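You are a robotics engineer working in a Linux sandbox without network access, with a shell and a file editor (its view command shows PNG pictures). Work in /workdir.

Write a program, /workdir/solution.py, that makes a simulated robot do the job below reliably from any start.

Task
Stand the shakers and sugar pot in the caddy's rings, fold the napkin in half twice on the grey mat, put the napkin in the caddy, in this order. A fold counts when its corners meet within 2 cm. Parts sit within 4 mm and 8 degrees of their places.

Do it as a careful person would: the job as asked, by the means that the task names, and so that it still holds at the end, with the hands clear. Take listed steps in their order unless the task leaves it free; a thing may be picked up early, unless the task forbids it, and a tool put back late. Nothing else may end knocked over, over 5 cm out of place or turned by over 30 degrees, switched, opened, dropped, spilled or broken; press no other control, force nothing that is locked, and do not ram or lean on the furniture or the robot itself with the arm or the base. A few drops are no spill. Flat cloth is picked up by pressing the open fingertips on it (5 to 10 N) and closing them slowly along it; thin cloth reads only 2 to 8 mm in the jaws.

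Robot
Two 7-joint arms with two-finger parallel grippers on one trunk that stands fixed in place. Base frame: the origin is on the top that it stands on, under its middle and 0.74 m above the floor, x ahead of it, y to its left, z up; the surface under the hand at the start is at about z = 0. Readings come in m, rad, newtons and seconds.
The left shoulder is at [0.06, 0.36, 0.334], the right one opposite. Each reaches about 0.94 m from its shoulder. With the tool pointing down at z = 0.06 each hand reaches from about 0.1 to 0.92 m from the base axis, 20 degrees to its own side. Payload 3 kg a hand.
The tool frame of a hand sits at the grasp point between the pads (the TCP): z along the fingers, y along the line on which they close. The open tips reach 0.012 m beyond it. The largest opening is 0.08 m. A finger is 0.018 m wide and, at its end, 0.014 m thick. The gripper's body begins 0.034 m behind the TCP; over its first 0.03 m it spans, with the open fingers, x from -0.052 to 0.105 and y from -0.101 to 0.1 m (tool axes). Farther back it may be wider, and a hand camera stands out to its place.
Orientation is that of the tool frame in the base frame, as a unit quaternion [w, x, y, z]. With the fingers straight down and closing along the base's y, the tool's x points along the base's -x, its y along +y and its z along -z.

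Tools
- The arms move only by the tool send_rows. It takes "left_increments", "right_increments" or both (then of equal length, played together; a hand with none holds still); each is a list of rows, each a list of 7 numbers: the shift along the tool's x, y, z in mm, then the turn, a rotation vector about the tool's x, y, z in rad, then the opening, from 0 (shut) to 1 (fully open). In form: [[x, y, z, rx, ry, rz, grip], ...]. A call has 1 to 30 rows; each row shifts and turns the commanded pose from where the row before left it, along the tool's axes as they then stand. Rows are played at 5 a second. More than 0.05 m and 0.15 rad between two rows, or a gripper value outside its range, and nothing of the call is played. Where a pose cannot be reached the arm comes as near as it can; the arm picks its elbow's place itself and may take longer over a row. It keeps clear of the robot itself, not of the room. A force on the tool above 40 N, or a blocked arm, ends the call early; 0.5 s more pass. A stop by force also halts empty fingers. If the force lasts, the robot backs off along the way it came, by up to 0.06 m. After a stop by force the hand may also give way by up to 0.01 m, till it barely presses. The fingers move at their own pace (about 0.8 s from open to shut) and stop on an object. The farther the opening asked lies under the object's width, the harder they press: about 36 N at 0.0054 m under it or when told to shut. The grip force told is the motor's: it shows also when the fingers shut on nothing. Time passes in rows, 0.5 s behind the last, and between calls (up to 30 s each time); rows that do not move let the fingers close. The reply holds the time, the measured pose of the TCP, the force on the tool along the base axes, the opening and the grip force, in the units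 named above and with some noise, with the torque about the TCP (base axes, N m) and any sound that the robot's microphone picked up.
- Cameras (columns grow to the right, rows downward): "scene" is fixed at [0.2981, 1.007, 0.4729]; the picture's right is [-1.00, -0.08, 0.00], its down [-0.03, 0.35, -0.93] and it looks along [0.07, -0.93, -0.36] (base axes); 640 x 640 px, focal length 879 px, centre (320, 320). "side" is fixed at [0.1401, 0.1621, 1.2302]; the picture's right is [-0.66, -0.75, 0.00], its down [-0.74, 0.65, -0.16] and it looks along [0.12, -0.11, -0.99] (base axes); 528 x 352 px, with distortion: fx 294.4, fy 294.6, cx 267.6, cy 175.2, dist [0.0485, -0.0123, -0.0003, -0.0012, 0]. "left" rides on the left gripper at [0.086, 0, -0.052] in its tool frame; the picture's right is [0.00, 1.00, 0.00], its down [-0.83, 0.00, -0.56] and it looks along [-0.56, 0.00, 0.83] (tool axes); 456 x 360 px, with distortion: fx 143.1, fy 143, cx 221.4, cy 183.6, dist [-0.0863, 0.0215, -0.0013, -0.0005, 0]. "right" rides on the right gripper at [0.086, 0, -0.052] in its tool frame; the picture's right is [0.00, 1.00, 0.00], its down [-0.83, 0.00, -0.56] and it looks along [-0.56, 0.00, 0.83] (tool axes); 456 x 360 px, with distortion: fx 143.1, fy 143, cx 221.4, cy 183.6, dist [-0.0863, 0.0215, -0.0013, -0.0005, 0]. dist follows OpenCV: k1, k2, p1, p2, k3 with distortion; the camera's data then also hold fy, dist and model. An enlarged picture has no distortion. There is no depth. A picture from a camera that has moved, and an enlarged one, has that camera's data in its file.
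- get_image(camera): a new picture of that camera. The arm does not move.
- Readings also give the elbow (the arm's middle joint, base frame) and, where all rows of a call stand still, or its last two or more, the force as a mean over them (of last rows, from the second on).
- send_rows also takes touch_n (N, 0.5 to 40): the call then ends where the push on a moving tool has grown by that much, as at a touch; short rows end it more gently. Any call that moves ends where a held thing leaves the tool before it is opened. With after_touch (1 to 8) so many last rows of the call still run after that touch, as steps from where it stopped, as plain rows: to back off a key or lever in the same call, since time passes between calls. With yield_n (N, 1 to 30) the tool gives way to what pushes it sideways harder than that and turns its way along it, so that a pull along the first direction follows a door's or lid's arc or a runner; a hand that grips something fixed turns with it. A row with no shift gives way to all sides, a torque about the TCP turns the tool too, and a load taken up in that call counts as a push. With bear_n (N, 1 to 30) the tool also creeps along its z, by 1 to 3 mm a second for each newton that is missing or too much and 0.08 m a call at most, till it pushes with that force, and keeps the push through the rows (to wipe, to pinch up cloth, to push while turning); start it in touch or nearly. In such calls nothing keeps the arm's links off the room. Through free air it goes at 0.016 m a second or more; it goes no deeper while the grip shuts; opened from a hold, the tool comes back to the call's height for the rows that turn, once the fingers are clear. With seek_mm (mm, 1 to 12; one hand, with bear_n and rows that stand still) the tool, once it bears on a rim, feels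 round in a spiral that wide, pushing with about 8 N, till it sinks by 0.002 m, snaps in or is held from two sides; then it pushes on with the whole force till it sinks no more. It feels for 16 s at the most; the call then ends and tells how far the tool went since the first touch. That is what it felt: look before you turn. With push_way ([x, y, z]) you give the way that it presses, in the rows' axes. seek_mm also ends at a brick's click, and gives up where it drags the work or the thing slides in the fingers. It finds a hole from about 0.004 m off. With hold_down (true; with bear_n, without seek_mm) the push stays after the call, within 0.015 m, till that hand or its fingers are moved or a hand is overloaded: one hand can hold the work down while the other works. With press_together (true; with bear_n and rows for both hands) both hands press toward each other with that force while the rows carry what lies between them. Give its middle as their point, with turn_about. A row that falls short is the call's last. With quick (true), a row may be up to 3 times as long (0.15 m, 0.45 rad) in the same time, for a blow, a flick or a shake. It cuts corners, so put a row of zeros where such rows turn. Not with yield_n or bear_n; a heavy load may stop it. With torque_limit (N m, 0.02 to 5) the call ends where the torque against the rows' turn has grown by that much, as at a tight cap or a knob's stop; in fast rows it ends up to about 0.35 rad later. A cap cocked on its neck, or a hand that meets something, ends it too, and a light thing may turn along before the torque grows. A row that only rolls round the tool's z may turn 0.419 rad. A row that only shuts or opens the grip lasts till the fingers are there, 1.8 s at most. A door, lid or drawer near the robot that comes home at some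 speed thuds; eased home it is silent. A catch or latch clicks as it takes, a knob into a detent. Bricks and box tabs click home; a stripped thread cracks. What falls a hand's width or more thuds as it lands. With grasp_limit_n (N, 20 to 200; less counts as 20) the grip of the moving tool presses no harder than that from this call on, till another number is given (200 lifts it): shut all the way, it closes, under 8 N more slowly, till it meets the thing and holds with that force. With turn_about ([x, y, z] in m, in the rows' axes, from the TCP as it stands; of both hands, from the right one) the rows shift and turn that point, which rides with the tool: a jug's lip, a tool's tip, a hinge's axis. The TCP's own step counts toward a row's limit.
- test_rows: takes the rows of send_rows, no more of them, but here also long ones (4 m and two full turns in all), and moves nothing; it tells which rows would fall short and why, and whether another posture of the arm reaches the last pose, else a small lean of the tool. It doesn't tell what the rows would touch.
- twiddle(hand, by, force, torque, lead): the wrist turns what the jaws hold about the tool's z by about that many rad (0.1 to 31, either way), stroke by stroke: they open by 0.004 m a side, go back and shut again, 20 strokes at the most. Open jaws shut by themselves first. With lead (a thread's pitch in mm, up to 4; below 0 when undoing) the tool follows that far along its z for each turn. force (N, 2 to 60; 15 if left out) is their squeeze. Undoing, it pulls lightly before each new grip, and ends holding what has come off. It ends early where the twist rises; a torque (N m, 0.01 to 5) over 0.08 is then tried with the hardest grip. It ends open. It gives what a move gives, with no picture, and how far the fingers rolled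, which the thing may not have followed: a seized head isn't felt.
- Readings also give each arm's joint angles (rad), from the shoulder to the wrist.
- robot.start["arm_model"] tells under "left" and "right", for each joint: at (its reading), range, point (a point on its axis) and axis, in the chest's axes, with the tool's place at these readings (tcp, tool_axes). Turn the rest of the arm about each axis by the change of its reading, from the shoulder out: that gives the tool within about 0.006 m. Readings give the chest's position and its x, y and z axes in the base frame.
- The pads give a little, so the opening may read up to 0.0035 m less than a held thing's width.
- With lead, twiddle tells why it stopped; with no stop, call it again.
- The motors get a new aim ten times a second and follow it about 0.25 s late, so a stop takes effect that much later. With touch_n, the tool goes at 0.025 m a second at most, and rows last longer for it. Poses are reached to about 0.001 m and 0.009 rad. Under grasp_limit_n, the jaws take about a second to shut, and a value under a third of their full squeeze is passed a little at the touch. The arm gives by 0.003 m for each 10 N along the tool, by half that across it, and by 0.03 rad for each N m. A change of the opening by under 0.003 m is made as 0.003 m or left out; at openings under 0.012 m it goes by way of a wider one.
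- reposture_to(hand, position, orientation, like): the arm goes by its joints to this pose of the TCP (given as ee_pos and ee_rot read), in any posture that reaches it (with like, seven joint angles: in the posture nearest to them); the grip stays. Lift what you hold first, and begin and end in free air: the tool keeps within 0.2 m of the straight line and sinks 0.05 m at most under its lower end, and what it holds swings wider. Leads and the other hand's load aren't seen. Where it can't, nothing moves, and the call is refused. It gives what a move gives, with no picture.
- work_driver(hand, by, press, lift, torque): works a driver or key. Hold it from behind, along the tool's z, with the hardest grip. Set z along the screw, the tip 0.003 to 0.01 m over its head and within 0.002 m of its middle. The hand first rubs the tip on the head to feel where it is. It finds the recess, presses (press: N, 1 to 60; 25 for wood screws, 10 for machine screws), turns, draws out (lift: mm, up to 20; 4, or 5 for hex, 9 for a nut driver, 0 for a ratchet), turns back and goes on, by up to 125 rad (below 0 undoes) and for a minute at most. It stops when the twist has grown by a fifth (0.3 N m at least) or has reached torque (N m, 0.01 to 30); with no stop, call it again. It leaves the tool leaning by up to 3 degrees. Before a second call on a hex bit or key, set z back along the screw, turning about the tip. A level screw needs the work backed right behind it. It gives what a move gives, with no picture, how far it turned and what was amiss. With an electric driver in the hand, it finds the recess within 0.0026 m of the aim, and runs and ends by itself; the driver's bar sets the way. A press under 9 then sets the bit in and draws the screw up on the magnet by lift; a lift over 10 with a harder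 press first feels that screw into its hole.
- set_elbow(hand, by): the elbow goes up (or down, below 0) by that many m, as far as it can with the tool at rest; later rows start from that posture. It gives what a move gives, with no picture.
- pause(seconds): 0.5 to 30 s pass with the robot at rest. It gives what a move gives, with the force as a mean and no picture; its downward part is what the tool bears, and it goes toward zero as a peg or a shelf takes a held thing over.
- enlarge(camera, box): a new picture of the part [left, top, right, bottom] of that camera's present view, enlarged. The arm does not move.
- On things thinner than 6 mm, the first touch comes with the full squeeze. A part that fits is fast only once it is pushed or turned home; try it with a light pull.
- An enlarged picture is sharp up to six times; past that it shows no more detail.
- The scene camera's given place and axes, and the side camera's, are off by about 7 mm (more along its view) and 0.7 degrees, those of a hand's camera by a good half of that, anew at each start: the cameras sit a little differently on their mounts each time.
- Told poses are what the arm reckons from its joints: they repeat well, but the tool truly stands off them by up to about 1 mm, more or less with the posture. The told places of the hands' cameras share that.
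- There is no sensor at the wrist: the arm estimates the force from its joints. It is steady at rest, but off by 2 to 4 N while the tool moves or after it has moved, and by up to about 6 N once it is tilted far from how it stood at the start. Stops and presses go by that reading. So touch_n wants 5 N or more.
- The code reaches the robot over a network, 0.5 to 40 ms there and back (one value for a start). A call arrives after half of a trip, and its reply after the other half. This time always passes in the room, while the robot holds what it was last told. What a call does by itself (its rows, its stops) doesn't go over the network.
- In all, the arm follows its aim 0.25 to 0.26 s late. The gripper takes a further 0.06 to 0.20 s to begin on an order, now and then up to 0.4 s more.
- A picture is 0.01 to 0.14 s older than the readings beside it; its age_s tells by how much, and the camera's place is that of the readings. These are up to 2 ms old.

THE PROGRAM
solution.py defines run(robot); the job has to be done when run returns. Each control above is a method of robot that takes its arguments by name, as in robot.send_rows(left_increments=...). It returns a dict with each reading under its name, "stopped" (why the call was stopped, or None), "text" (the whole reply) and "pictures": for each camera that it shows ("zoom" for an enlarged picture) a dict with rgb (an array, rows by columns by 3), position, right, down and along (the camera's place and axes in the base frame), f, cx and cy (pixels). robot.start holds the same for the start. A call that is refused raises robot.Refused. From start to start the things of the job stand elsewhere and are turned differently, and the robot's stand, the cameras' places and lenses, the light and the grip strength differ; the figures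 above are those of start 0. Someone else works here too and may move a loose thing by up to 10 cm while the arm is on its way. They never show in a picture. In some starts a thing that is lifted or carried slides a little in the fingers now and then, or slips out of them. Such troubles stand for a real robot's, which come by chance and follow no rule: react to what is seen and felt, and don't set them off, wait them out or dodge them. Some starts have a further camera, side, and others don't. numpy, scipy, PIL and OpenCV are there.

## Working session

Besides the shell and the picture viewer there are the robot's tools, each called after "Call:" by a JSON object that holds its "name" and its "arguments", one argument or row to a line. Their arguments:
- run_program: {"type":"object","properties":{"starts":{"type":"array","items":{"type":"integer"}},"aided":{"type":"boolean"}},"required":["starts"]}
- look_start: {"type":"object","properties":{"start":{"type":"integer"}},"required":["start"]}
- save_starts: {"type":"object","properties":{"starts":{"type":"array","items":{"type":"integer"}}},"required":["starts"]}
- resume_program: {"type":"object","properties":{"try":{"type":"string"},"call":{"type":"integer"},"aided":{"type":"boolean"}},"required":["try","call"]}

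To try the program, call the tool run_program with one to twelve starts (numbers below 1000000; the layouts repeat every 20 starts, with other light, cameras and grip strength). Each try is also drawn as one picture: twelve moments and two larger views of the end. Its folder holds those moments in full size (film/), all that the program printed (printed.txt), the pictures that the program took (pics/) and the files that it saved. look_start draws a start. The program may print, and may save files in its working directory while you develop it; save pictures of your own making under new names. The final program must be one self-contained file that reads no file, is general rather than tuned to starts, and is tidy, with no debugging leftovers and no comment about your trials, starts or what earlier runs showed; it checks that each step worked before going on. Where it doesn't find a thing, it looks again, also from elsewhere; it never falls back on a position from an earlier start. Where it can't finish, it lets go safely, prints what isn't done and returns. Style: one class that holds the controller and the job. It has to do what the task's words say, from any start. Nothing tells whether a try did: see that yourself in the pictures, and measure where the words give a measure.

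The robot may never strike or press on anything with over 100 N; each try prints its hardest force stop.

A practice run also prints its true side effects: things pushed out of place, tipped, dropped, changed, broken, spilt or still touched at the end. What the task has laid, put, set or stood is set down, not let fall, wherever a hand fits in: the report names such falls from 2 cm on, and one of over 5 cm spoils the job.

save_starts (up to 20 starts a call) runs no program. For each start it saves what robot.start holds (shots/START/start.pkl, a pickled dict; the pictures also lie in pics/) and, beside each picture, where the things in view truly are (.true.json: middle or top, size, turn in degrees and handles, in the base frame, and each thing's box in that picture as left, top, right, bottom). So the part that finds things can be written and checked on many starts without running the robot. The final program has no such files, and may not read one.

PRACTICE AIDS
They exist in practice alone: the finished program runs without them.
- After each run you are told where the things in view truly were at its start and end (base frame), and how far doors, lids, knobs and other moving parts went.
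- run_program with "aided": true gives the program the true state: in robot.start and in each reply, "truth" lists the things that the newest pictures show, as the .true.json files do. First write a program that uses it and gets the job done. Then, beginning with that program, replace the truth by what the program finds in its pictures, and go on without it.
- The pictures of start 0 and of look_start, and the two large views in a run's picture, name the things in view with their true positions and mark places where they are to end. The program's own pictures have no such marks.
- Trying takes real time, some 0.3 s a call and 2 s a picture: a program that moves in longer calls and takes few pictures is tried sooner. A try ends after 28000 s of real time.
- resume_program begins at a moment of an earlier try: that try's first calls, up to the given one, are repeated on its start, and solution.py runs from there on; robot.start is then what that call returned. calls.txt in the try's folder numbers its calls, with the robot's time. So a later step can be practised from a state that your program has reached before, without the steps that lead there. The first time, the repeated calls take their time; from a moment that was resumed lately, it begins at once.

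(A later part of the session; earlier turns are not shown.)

View /workdir/v/m.png

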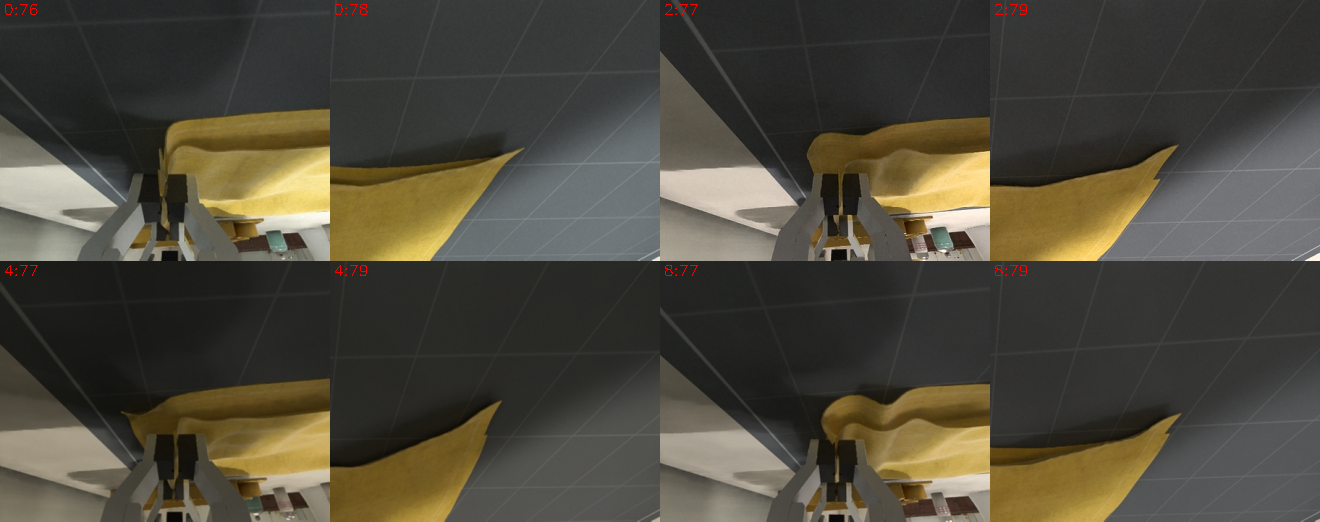

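```bash
cd /workdir && cat src/05_const.py && cat src/80_napkin.py
```

```text
OTHER = {"left": "right", "right": "left"}
FULL_OPENING, CLEAR_HEIGHT, STEEP = 0.08, 0.15, 0.9
WRIST_MIDDLE, WRIST_RANGE = {"left": -0.785, "right": 0.785}, 2.7
SURVEY_POSES = (("right", (0.27, 0.24), (0.09, -0.28)), ("right", (0.27, 0.24), (0.05, -0.08)),
                ("left", (0.27, 0.24), (0.15, 0.23)), ("right", (0.3, -0.15), (0.12, -0.15)),
                ("left", (0.45, 0.2), (0.0, 0.12)), ("right", (0.4, -0.15), (0.03, 0.15)))

# The caddy's shape in its own frame: origin in the tray's middle, rings toward -x.
TRAY_HALF, TRAY_WALL, CADDY_FLOOR, CADDY_TOP = 0.1155, 0.004, 0.005, 0.026
RING_WALL = 0.0027
RINGS = (("shaker", (-0.147, -0.0777), 0.019), ("sugar pot", (-0.147, 0.0), 0.026),
         ("shaker", (-0.147, 0.0777), 0.019))

# Outline and rims (radius, height) of each thing, and where its colour speaks for or against it (the same, weight).
THINGS = {
    "shaker": {"radius": 0.017, "hold": 0.049, "rims": ((0.0158, 0.0555),),
               "outline": ((0.0165, 0.0), (0.017, 0.05), (0.0158, 0.0655), (0.012, 0.07), (0.007, 0.073)),
               "bands": ((0.017, 0.036, 0.33), (0.017, 0.041, 0.33), (0.017, 0.046, 0.33), (0.047, 0.036, -1.0),
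                         (0.008, 0.065, -1.0))},
    "sugar pot": {"radius": 0.024, "hold": 0.046, "rims": ((0.022, 0.049), (0.022, 0.053)),
                  "outline": ((0.0235, 0.0), (0.024, 0.045), (0.022, 0.053)),
                  "bands": ((0.024, 0.012, 0.3), (0.024, 0.03, 0.4), (0.024, 0.039, -0.5), (0.024, 0.046, 0.7),
                            (0.054, 0.016, -1.0), (0.008, 0.065, -1.0))},
}
THING_TOP = 0.073
# Where, from a ring's middle, a thing is lowered until it goes in.
FEELING_ROUND = [radius * np.array([np.cos(angle), np.sin(angle)]) for radius, count in ((0, 1), (0.003, 6), (0.0057, 10))
                 for angle in np.arange(count) * 2 * np.pi / count]
ANY_YAW = (None, *np.arange(24) * np.pi / 12)
Thing = namedtuple("Thing", "kind place yaw floor")
Corner = namedtuple("Corner", "point inward merit index")
NAPKIN = 0.335
# A grip: where the inner fingertip stands, the level direction from the outer tip to it, the direction along the edge
# away from the corner, how far that place is from the edge (flap) and from the corner (margin), and the tips' gap.
Grip = namedtuple("Grip", "place inward along rotation flap margin gap")
MARGIN, FLAP, RUN_UP, STROKE = 0.02, 0.035, 0.021, 0.074
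SLIDE_MARGIN, FOLD_MARGIN, DOUBLE_MARGINS, DOUBLE_FLAP = 0.025, 0.04, (0.022, 0.031), 0.036
SPINE_FLAP, SPINE_SHIFT = 0.047, 0.025
# The tool's height with its fingertips on the bare mat.
TIP_HEIGHT, TIP_THICKNESS = 0.012, 0.014
# To pinch so many layers: how much lower the tool aims, and how much higher the inner fingertip is than the outer.
PINCHES = {1: (0.0015, 0.0008), 2: (0.0014, 0.002), 4: (0.003, 0.0008)}
# A layer of the cloth, lying loose and under a fingertip.
LAYER, SQUASHED = 0.002, 0.0008
# For each fold, the arc on which the held edge comes down: how far short of its place, and how high.
LANDINGS = (((0.115, 0.1), (0.085, 0.07), (0.058, 0.043), (0.036, 0.026), (0.026, 0.022), (0.016, 0.019),
             (0.007, 0.015), (0.001, 0.01)),
            ((0.07, 0.112), (0.046, 0.082), (0.028, 0.047), (0.019, 0.026), (0.016, 0.022), (0.008, 0.019),
             (0.004, 0.015), (0.001, 0.01)))
# For each fold, how much farther and inward the hands go, for the cloth that the pinch and the fold take up.
ALLOWANCES = ({"left": (0.018, -0.012), "right": (0.012, 0.008)}, {"left": (0.009, 0.006), "right": (0.006, -0.006)})
# To drape the hanging napkin: how far back from the lane's end the hands are, how high, and how far they lean apart.
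DRAPE = ((0.15, 0.37, 0.45), (0.0, 0.37, 0.5), (0.0, 0.35, 0.5), (0.03, 0.315, 0.5), (0.11, 0.27, 0.35), (0.22, 0.16, 0.1))
TRAIL, ROUNDS = 0.045, 12

    # ------------------------------------------------------------ handling cloth

    def on_mat(self, ahead, from_left):
        """The place on the mat that lies so far ahead of its middle and so far in from its left edge."""
        return in_frame(self.mat, (ahead, self.mat[4] / 2 - from_left))

    def lane(self, far, ahead):
        """A place for the napkin's middle line, far in from the mat's left edge and at least so far from the trunk."""
        return self.on_mat(max(0.02, ahead - self.mat[0]), far)

    def lane_end(self):
        """How far in from the mat's left edge both hands can go together."""
        return min(0.315, self.on_mat(0.0, 0.0)[1] - self.shoulder["right"][1] - 0.03)

    def cloth_in(self, view, z):
        return outline_of(view, hide_caddy(view, cloth_mask(view), self.caddy), z)

    def see_napkin(self):
        """The outline of the whole napkin, from above."""
        self.park("left")
        centres = [self.on_mat(-0.1, -0.1), self.on_mat(0.02, 0.2), self.caddy[:2], self.on_mat(-0.05, -0.25),
                   self.on_mat(0.02, 0.38)]
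        for centre in centres if self.napkin is None else [self.napkin] + centres:
            for half in (0.27, 0.33):
                stand = np.clip(centre, self.on_mat(-0.03, 0.33), [self.on_mat(0.1, 0.0)[0], self.caddy[1]])
                view = self.look_from_above("right", centre, half, stand - centre + [0.05, 0.0], top=0.02)
                z = LAYER * 2 ** self.folds
                outline = self.cloth_in(view, z)
                if outline is None or area_of(outline) < 0.08 * NAPKIN ** 2:
                    break
                pixels, centre = project(view, at(outline, z)), outline.mean(0)
                if pixels.min() > 3 and np.all(pixels.max(0) < np.array(view["rgb"].shape[1::-1]) - 4):
                    self.napkin = centre
                    trueK(self, "seen%d" % self.folds, False)  #D
                    return outline
        raise RuntimeError("the napkin wasn't found")

    def edge_grip(self, hand, corner, way, backs, pitches=(0.0, 0.25, -0.2), margin=MARGIN):
        """A grip beside a corner, on the edge that leaves it anticlockwise (way 1) or clockwise (-1); None if none.

        The back of the hand faces along that edge (back 1) or the other way (-1).
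        """
        along, inward = turned(corner.inward, -way * np.pi / 4), turned(corner.inward, way * np.pi / 4)
        if corner.point[1] < self.on_mat(0.0, self.mat[4] - 0.04)[1]:
            return None
        for pitch, run_up, back in product(pitches, (RUN_UP, 0.014, 0.008), backs):
            grip = Grip(corner.point + margin * along + FLAP * inward, inward, along,
                        pointing_down(heading(back * along), pitch), FLAP, margin, FLAP + run_up)
            position, rotation, opening = astride(grip, z=0.004)
            points = position + rotation.apply(hand_points(opening))
            own, other = (length(position[:2] - self.shoulder[side][:2]) for side in (hand, OTHER[hand]))
            if (own > 0.37 and other > 0.26 and self.reaches(hand, position, rotation)
                    and clearance(points, self.posts(None), self.fence()) > 0.003):
                return grip
        return None

    def way_to(self, hand, grip):
        """Poses from where the hand is to above a grip; the turning is done a little short of it."""
        position, rotation, opening = astride(grip, z=0.07)
        return [(*pose, opening) for pose in self.route(hand, self.pose(hand), (position - [0.015, 0.0, 0.0], rotation),
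                                                        CLEAR_HEIGHT)]

    def approach(self, grips):
        """Ways to above some grips, taken together or one hand first, after which the arms can pinch; None if none."""
        for waiting in (None, *grips) if len(grips) > 1 else (None,):
            wait = [(None,)] * (3 if waiting else 0)
            ways = {hand: wait + self.way_to(hand, grip) if hand == waiting else self.way_to(hand, grip) + wait
                    for hand, grip in grips.items()}
            if self.feasible({hand: ways[hand] + [astride(grip), (at(grip.place, 0.12),)]
                              for hand, grip in grips.items()}):
                return ways
        return None

    def hover(self, grips):
        self.move(self.approach(grips) or {hand: self.way_to(hand, grip) for hand, grip in grips.items()})

    def aim(self, grips, layers):
        """Hover over grips and fit them to the napkin's edges as the hands see them from there."""
        self.hover(grips)
        aimed = {}
        for hand, grip in grips.items():
            view = self.look(hand, shifted(grip, -grip.flap / 2).place, 0.03 + max(grip.flap, grip.margin))
            z = LAYER * (1 + layers) / 2
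            side = edge_offset(view, shifted(grip, -0.008, -grip.margin).place, -grip.along, z)
            inside = max(0.0, 0.012 - grip.margin - (side or 0.0))
            front = edge_offset(view, shifted(grip, -grip.flap, inside).place, -grip.inward, z)
            print("aim", hand, front, side)  #D
            if front is None or (side is None and grip.margin < FOLD_MARGIN):
                raise RuntimeError("the napkin isn't where it was")
            outside = (view["eye"][:2] - grip.place) @ grip.along < 0
            aimed[hand] = shifted(grip, -front, -(side or 0.0) * outside)
        trueK(self, "aimed", False); print("w aim", *[(shifted(g, -g.flap, -g.margin).place * 1000).round() for g in aimed.values()])  #D
        return aimed

    def pinch(self, grips, layers=1):
        """Pick up the cloth from above some grips; a hand that misses it tries again farther in."""
        for hand in grips:
            self.bend_wrist(hand)
        for deeper in (0.0, 0.012):
            missing = {hand: shifted(grip, deeper)._replace(flap=grip.flap + deeper, gap=grip.gap + deeper)
                       for hand, grip in grips.items() if not self.holds_cloth(hand)}
            if missing:
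                self.close_on(missing, layers)
                grips = {**grips, **missing}
        self.held = list(grips)
        self.check_hold()
        return grips

    def bend_wrist(self, hand):
        """Swing the elbow out if the wrist is nearly straight: like that the arm can't tell how hard it presses."""
        if abs(self.reading[hand + "_joint angles"][5]) < 0.3:
            self.reading = self.robot.set_elbow(hand=hand, by=-0.05)

    def close_on(self, grips, layers):
        """Press the open fingertips down and bring the outer one slowly to the inner one."""
        down, left = [(1.0, z) for z in (0.04, 0.03, 0.02, 0.008, 0.003, 0.0, 0.0, 0.0)], 1.0
        rows = round(max(grip.gap for grip in grips.values()) / 0.0045)
        for _ in range(3):
            closing = [(part, 0.0) for part in np.linspace(left, 0, 2 + int(rows * left))[1:]]
            if self.attempt(self.move, {hand: [astride(grip, layers, *station) for station in down + closing]
                                        for hand, grip in grips.items()}, grasp_limit_n=200):
                break
            down, left = [], min(1.0, max(self.width(hand) / grip.gap for hand, grip in grips.items()))
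        print("press", [(self.position(hand)[2], self.reading[hand + "_ft_force"][2], self.reading[hand + "_joint angles"][5]) for hand in grips])  #D
        self.opening.update(dict.fromkeys(grips, 0.0))
        self.attempt(self.move, {hand: [(self.position(hand) + z * UP,) for z in (0.006, 0.014)] for hand in grips})
        print("w pinch", [self.width(hand) for hand in grips]); print("tcp", [self.position(h).tolist() for h in HANDS])  #D

    def holds_cloth(self, hand):
        return self.opening[hand] == 0 and self.width(hand) > 0.0006

    def check_hold(self):
        if not all(self.holds_cloth(hand) for hand in self.held):
            raise RuntimeError("the napkin isn't in the fingers")

    def carry(self, grips, stations, step=0.015):
        """Take the hands through stations, each the arguments of a waypoint relative to their grips."""
        self.move({hand: [waypoint(grip, *station) for station in stations] for hand, grip in grips.items()}, step)
        self.check_hold()

    def drop_edge(self, grips, layers):
        """Set the held edge down at the grips, on top of some layers, let it go, smooth it and lift the hands."""
        floor = LAYER * layers
        self.carry(grips, ((0.0, floor + 0.007), (0.0, floor + 0.002)))
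        trueK(self, "laid")  #D
        self.held = []
        self.carry(grips, [(0.005, floor + 0.002, 0.01), *[(0.011, floor + 0.003, 0.026)] * 2,
                           (0.011, floor + 0.035, 0.026)], 0.02)
        self.smooth({hand: shifted(grip, grip.flap) for hand, grip in grips.items()}, layers)
        self.lift_hands(grips)
        for hand, grip in sorted(grips.items(), reverse=True):
            if grip.margin > 0.03:
                self.smooth_corner(hand, grip, layers)

    def smooth_corner(self, hand, grip, layers):
        """Stroke out the corner beside the place of a grip."""
        outward = unit(grip.inward - grip.along)
        yaw = yaw_of(grip.rotation) + wrap(heading(outward) - heading(grip.inward))
        corner = grip._replace(place=shifted(grip, grip.flap, -grip.margin).place, inward=outward,
                               rotation=pointing_down(yaw))
        if hand == "left":
            self.park("right")
        above = waypoint(corner, -STROKE, 0.08)
        self.move({hand: [(at(above[0], 0.14), corner.rotation), above]})
        self.bend_wrist(hand)
        self.smooth({hand: corner}, layers)
        self.lift_hands([hand])

    def smooth(self, grips, layers):
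        """Pin the cloth with one fingertip, a stroke short of the grips, and stroke it out to them with the other."""
        down = [(-STROKE, LAYER * layers + z, 0.0) for z in (0.035, 0.035, 0.02, 0.008, 0.003)]
        stroke = [(opening / 2 - STROKE, SQUASHED * layers + 0.00025, opening, 0.0055)
                  for opening in (0.0, *np.linspace(0.0, FULL_OPENING, 12), FULL_OPENING)]
        self.attempt(self.carry, grips, down + stroke, 0.02)

    def lay_edge(self, grips):
        """Make the next fold: bring the held edge down on the free one in an arc, and leave it there."""
        print("w at", *[(shifted(g, g.flap, -g.margin).place * 1000).round() for g in grips.values()])  #D
        layers = 2 * 2 ** self.folds
        grips = {hand: shifted(grip, *ALLOWANCES[self.folds][hand]) for hand, grip in grips.items()}
        self.carry(grips, [(-short, LAYER * layers + z) for short, z in LANDINGS[self.folds]])
        self.folds += 1
        self.drop_edge(grips, layers)

    def lift_hands(self, hands):
        """Lift hands from the cloth; the left one backs out from under the right arm as it rises."""
        ways = {"left": ((0.0, 0.0, 0.035), (0.0, 0.02, 0.06), (0.0, 0.13, 0.17)),
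                "right": ((0.0, 0.0, 0.035), (0.0, 0.0, 0.08), (-0.02, 0.0, 0.2))}
        self.move({hand: [(at(self.position(hand)[:2] + (x, y), max(z, self.position(hand)[2])),)
                          for x, y, z in ways[hand]] for hand in hands})

    # ------------------------------------------------------------ spreading the napkin
< truncated lines 249-284 >
...194, 0.254), (0.2, 0.0))
                    grips = {"left": self.edge_grip("left", first, way, (1,), (-apart, 0.0, 0.25), margin),
                             "right": self.edge_grip("right", second, -way, (-1,), (apart, 0.25, -0.2), margin)}
                    merit = sum(corner.merit + self.novelty(corner.point) * (not flat) for corner in (first, second))
                    if all(grips.values()):
                        pairs.append((merit + 3 * min(span, NAPKIN) + (second.point - first.point)[0] / span,
                                      [first.point, second.point], grips))
        pairs.sort(key=lambda pair: -pair[0])
        return next((pair[1:] for pair in pairs if self.approach(pair[-1])), None)

    def stretch(self, grips):
        """Press the shut fingertips on two corners and draw them apart, which opens pleats between them."""
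        grips = {hand: shifted(grip, 0.012 - grip.flap, 0.008 - grip.margin) for hand, grip in grips.items()}
        slack = NAPKIN - 0.01 - length(grips["right"].place - grips["left"].place)
        pressed = SQUASHED - 0.001
        self.hover(grips)
        self.move({hand: [waypoint(grip, 0.0, z) for z in (0.05, 0.05, 0.04, 0.02, 0.008, 0.003, pressed, pressed)]
                   + [waypoint(shifted(grip, -0.4 * part * slack, -part * share * slack), 0.0, pressed)
                      for part in np.linspace(0, 1, 9)]
                   for (hand, grip), share in zip(grips.items(), (0.3, 0.7))})
        self.lift_hands(grips)

    def swing(self, stations, *arguments, **options):
        """Take both hands through stations: their middle, height, span from left to right hand, and lean apart."""
        def pose(side, middle, z, span, lean):
            if lean is None:
                return at(middle + side * span / 2, z), None
            pitch = lean * (side < 0) * np.interp(middle[1] - self.shoulder["right"][1], (0.07, 0.22), (0.8, 0.0))
            pitch += side * np.interp(length(span), (0.21, 0.29), (0.22, 0.0))
            return (at(middle + side * span / 2, z),
                    leaning(pointing_down(heading(span), pitch), lean * (0.85 - 0.15 * side), -side * left_of(span)))

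        self.move({hand: [pose(side, *station) for station in stations] for hand, side in zip(HANDS, (-1, 1))},
                  *arguments, **options)
        self.check_hold()

    def span(self):
        return (self.position("right") - self.position("left"))[:2]

    def as_held(self, grips):
        """Grips of a long edge, moved to where the upright hands now hold it."""
        along = unit(self.span())
        return {hand: grip._replace(place=self.position(hand)[:2], inward=-left_of(along), along=way * along,
                                    rotation=self.rotation(hand)) for (hand, grip), way in zip(grips.items(), (1, -1))}

    def hang(self, grips):
        """Lift the napkin by two pinched corners and pull it taut over the mat's left edge. Returns the hands' span."""
        across, start = direction(self.mat[2]), self.lane(0.02, 0.412)
        span, full = grips["right"].place - grips["left"].place, NAPKIN - sum(grip.margin for grip in grips.values())
        middle, width = grips["left"].place + span / 2, min(length(span), full - 0.009) - 0.003
        aside = middle + [0.0, max(0.0, start[1] - 0.07 - grips["left"].place[1])]
        self.swing([(middle, max(0.05, self.position("left")[2]), span, None), (aside, 0.17, span, 0.15),
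                    ((aside + start) / 2, 0.28, width * unit(unit(span) + across), 0.4),
                    (start, 0.37, width * across, 0.4)], 0.035)
        for _ in range(2):
            if length(self.span()) < full - 0.008:
                self.swing([(start, 0.37, (full + 0.016) * across, None)], touch_n=5)
        print("w span", self.span(), [self.reading[hand + "_ft_force"] for hand in HANDS])  #D
        return (length(self.span()) - 0.004) * across

    def lay_out(self, grips, span):
        """Lay the hanging napkin out over the mat from left to right, and let go."""
        end, ahead = self.lane_end() + 0.02, 0.29 + length(span) / 2
        self.swing([(self.lane(far, ahead), z, span, lean) for far, z, lean in
                    ((0.0, 0.35, 0.35), (0.03, 0.315, 0.35), (0.11, 0.27, 0.35), (0.24, 0.12, 0.15),
                     (end - 0.025, 0.05, 0.0))], 0.03)
        self.napkin = self.lane(0.2, ahead)
        grips = {hand: shifted(grip, 0.025) for hand, grip in self.as_held(grips).items()}
        self.tried = [shifted(grip, grip.flap, -grip.margin).place for grip in grips.values()]
        self.drop_edge(grips, 1)

    # ------------------------------------------------------------ folding

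    def corners_near(self, expected, reach, half):
        """The ends of the napkin's free edge, each as the hand on its side sees it; None for one that doesn't lie well."""
        along, found = unit(expected[1] - expected[0]), []
        for hand, place, side in zip(HANDS, expected, (-1, 1)):
            outline = self.cloth_in(self.look(hand, place, half), 0.007)
            corners = [corner for corner in ([] if outline is None else corners_of(outline))
                       if length(corner.point - place) < reach and corner.inward @ (left_of(along) - side * along) > 1.0]
            print("w free", hand, (place * 1000).round(), [((c.point * 1000).round(), round(c.merit, 2)) for c in corners])  #D
            best = max(corners, key=lambda corner: corner.merit, default=None)
            found.append(best.point if best and best.merit > 0.2 else None)
        trueK(self, "mid", False)  #D
        return found

    def fold_over(self, grips, flat):
        """Trail the napkin toward the mat's left edge by the held edge and lay that on the free one.

        Unless it is flat it is hung out first. Returns False, with the edge still held, if the free corners don't lie well.
        """
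        far = self.lane_end()
        if flat:
            span = length(self.span()) * direction(self.mat[2])
            stations = [((self.position("left") + self.position("right"))[:2] / 2, 0.06, self.span(), None)]
        else:
            span = self.hang(grips)
            trueK(self, "hung")  #D
            stations = [(self.lane(far - back, 0.405), z, span, lean) for back, z, lean in DRAPE]
        self.swing(stations + [(self.lane(far - back, 0.39), z, span, 0.0)
                               for back, z in ((0.27, 0.125), (0.305, 0.125), (0.26, 0.125), (0.235, 0.12))], 0.025)
        middle = self.lane(far - 0.06, 0.39)
        target = self.corners_near([middle + side * unit(span) * NAPKIN / 2 for side in (-1, 1)], 0.07, 0.11)
        if any(corner is None for corner in target) or length(target[1] - target[0]) < 0.92 * NAPKIN:
            return False
        self.napkin = np.mean(target, 0) + NAPKIN / 4 * left_of(unit(span))
        self.lay_edge(over_edge(self.as_held(grips), target))
        return True

    def fold_once(self, outline):
        """Bring the napkin a stage nearer to its first fold: onto the mat, spread out, or folded."""
        corners = corners_of(outline)
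        share = area_of(outline) / NAPKIN ** 2
        flat = is_flat(corners, share)
        print("open", round(share, 2), flat, [((c.point * 1000).round().astype(int).tolist(), round(c.merit, 2)) for c in corners])  #D
        pair = self.corner_pair(corners, len(outline), share > 0.75) if share > 0.33 else None
        if pair is None:
            return self.slide_across(corners)
        points, grips = pair
        self.stretched = not self.stretched and share > 0.6 and length(points[1] - points[0]) < NAPKIN - 0.025
        if self.stretched:
            return self.stretch(grips)
        self.tried += points
        if share > 0.75 and grips["left"].inward[1] < -0.8:
            keep(self)  #D
            grips = self.pinch(self.aim(grips, 1))
            trueK(self, "held")  #D
            if self.fold_over(grips, flat) or self.fold_over(self.as_held(grips), False):
                return
            grips = self.as_held(grips)
        else:
            self.hover(grips)
            grips = self.pinch(grips)
        self.lay_out(grips, self.hang(grips))

    def fold_again(self, corners):
        """Fold the far end of the halved napkin onto its near end, after drawing that away from the trunk."""
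        grips = self.pinch(back_to_back(self.aim(far_edge_grips(corners), 2)), 2)
        for h in HANDS: self.look(h, grips[h].place, 0.06)  #D
        trueK(self, "held", False)  #D
        right = grips["right"]
        top = right.place[0] - min(self.fence() - 0.11, 0.6)
        self.carry(grips, ((0.0, 0.02), (top, 0.19), (top + 0.02, 0.125), (top + 0.04, 0.115)))
        expected = corners[0] - ((corners[0] - right.place) @ right.inward - top - 0.2) * right.inward
        outline = self.cloth_in(self.look("right", expected, 0.11), 0.005)
        corner = None if outline is None else corner_toward(outline, right.inward - right.along)
        trueK(self, "mid", False)  #D
        if corner is None or length(corner - expected) > 0.07:
            raise RuntimeError("the near end of the napkin doesn't lie well")
        shift = corner - shifted(right, right.flap, -right.margin).place
        self.napkin = corner + NAPKIN / 4 * (right.along - right.inward)
        self.lay_edge({hand: grip._replace(place=grip.place + shift) for hand, grip in grips.items()})

    def put_in_caddy(self, corners):
        """Pinch all layers at the napkin's closed edge and trail it low over the tray's wall."""
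        self.park("right")
        self.hover({"left": spine_grip(corners)})
        view = self.look("left", corners.mean(0), 0.13)
        outline = self.cloth_in(view, 4 * LAYER)
        print("aim4", None if outline is None else ((quadrangle(outline) - corners) * 1000).round().tolist())  #D
        if outline is None or length(quadrangle(outline)[2:].mean(0) - corners[2:].mean(0)) > 0.02:
            raise RuntimeError("the napkin isn't where it was")
        grip = self.pinch({"left": spine_grip(corners)}, 4)["left"]
        self.look("left", grip.place, 0.09)  #D
        trueK(self, "held", False)  #D
        end = grip._replace(place=in_frame(self.caddy, (SPINE_SHIFT - 0.02, 0.098 - grip.flap)),
                            inward=-left_of(direction(self.caddy[2])), rotation=pointing_down(self.caddy[2]))
        before = waypoint(end, 0.241, TRAIL)
        self.move({"left": [waypoint(grip, -0.01, 0.025), (at((grip.place + before[0][:2]) / 2, TRAIL),), before]}, 0.012)
        self.check_hold()
        self.napkin = self.caddy[:2]
        self.carry({"left": end}, ((0.131, TRAIL), (0.071, 0.04), (0.003, 0.025), (0.0, 0.012),
                                   (0.0, CADDY_FLOOR + 0.004)), 0.012)
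        trueK(self, "laid")  #D
        self.undo_pinch(end, CADDY_FLOOR)

    def undo_pinch(self, grip, floor):
        """Let go of the folded napkin by the reverse of the stroke that gathered it."""
        self.held, wide = [], grip.flap - 0.003
        self.attempt(self.carry, {"left": grip}, [(-part * wide / 2, floor + 4 * SQUASHED - 0.002, part * wide)
                                                  for part in (0.0, *np.linspace(0, 1, 12), 1.0)])
        self.move({"left": [(self.position("left") + z * UP,) for z in (0.01, 0.03, 0.1)]}, 0.02)

    def smooth_top(self, corners, floor):
        """Pin the twice folded napkin at its far edge and stroke the slack of its top layer out toward the corners."""
        near, left = unit(corners[0] - corners[1]), unit(corners[2] - corners[1])
        self.park("right")
        for from_right, slant in ((0.07, 0.25), (0.035, 0.0)):
            outward, place = unit(near - slant * left), corners[1] + from_right * left
            place = place + max(0.016, place[0] - self.fence() + 0.105) * near
            pin = Grip(place, outward, None, pointing_down(heading(outward) + np.pi / 2), 0.0, 0.0, 0.0)
            self.travel("left", *waypoint(pin, 0.0, 0.08), height=0.1)
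            down = [(0.0, floor + z) for z in (0.04, 0.04, 0.02, 0.008, 0.003)]
            stroke = [(opening / 2, floor + 0.0002, opening, 0.001)
                      for opening in (0.0, *np.linspace(0.0, FULL_OPENING, 14), FULL_OPENING)]
            self.attempt(self.carry, {"left": pin}, down + stroke, 0.02)
            print("w iron", self.position("left"), self.reading["left_ft_force"]); trueK(self, "iron")  #D
            self.move({"left": [(self.position("left") + z * UP,) for z in (0.01, 0.03, 0.1)]}, 0.02)

    def in_caddy(self, outline):
        """Whether an outline is that of the folded napkin, lying within the tray's walls."""
        box = bounding_box(outline)
        reach = np.abs(turned(outline - self.caddy[:2], -self.caddy[2])).max()
        print("tray", box, reach, area_of(outline) / NAPKIN ** 2)  #D
        return reach < TRAY_HALF + 0.003 and area_of(outline) > max(0.14 * NAPKIN ** 2, 0.75 * box[3] * box[4])

    def release_cloth(self):
        """After a trouble: bring down what is still held of the napkin, let it go and take the hands away."""
        holding, self.held = [hand for hand in HANDS if self.holds_cloth(hand) and hand in self.held], []
        if holding:
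            self.attempt(self.move, {hand: [(at(self.position(hand), 0.04),)] for hand in holding}, touch_n=12)
            self.attempt(self.set_opening, dict.fromkeys(holding, 0.03))
        low = [hand for hand in HANDS if self.position(hand)[2] < CLEAR_HEIGHT - 0.01]
        if low:
            self.attempt(self.lift_hands, low)
        self.park_both()

    def serve_napkin(self):
        smoothed = False
        for _ in range(ROUNDS):
            try:
                outline = self.see_napkin()
                if self.folds == 2 and self.in_caddy(outline):
                    if smoothed:
                        return
                    self.smooth_top(quadrangle(outline), CADDY_FLOOR)
                    smoothed = True
                    continue
                if self.folds and not is_folded(outline, self.folds):
                    print("bad fold")  #D
                keep(self)  #D
                if self.folds == 0:
                    self.fold_once(outline)
                elif self.folds == 1:
                    self.fold_again(quadrangle(outline))
                else:
                    self.put_in_caddy(quadrangle(outline))
            except (RuntimeError, self.robot.Refused) as trouble:
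                print(f"Trouble: {trouble}")
                self.release_cloth()
        raise RuntimeError("the napkin isn't folded and in the caddy")

    # ------------------------------------------------------------ the job

    def do(self):
        try:
            self.find_workplace()
            self.stand_things()
            self.serve_napkin()
        except (RuntimeError, self.robot.Refused) as trouble:
            print(f"Not done: {trouble}")
        self.park_both()
```

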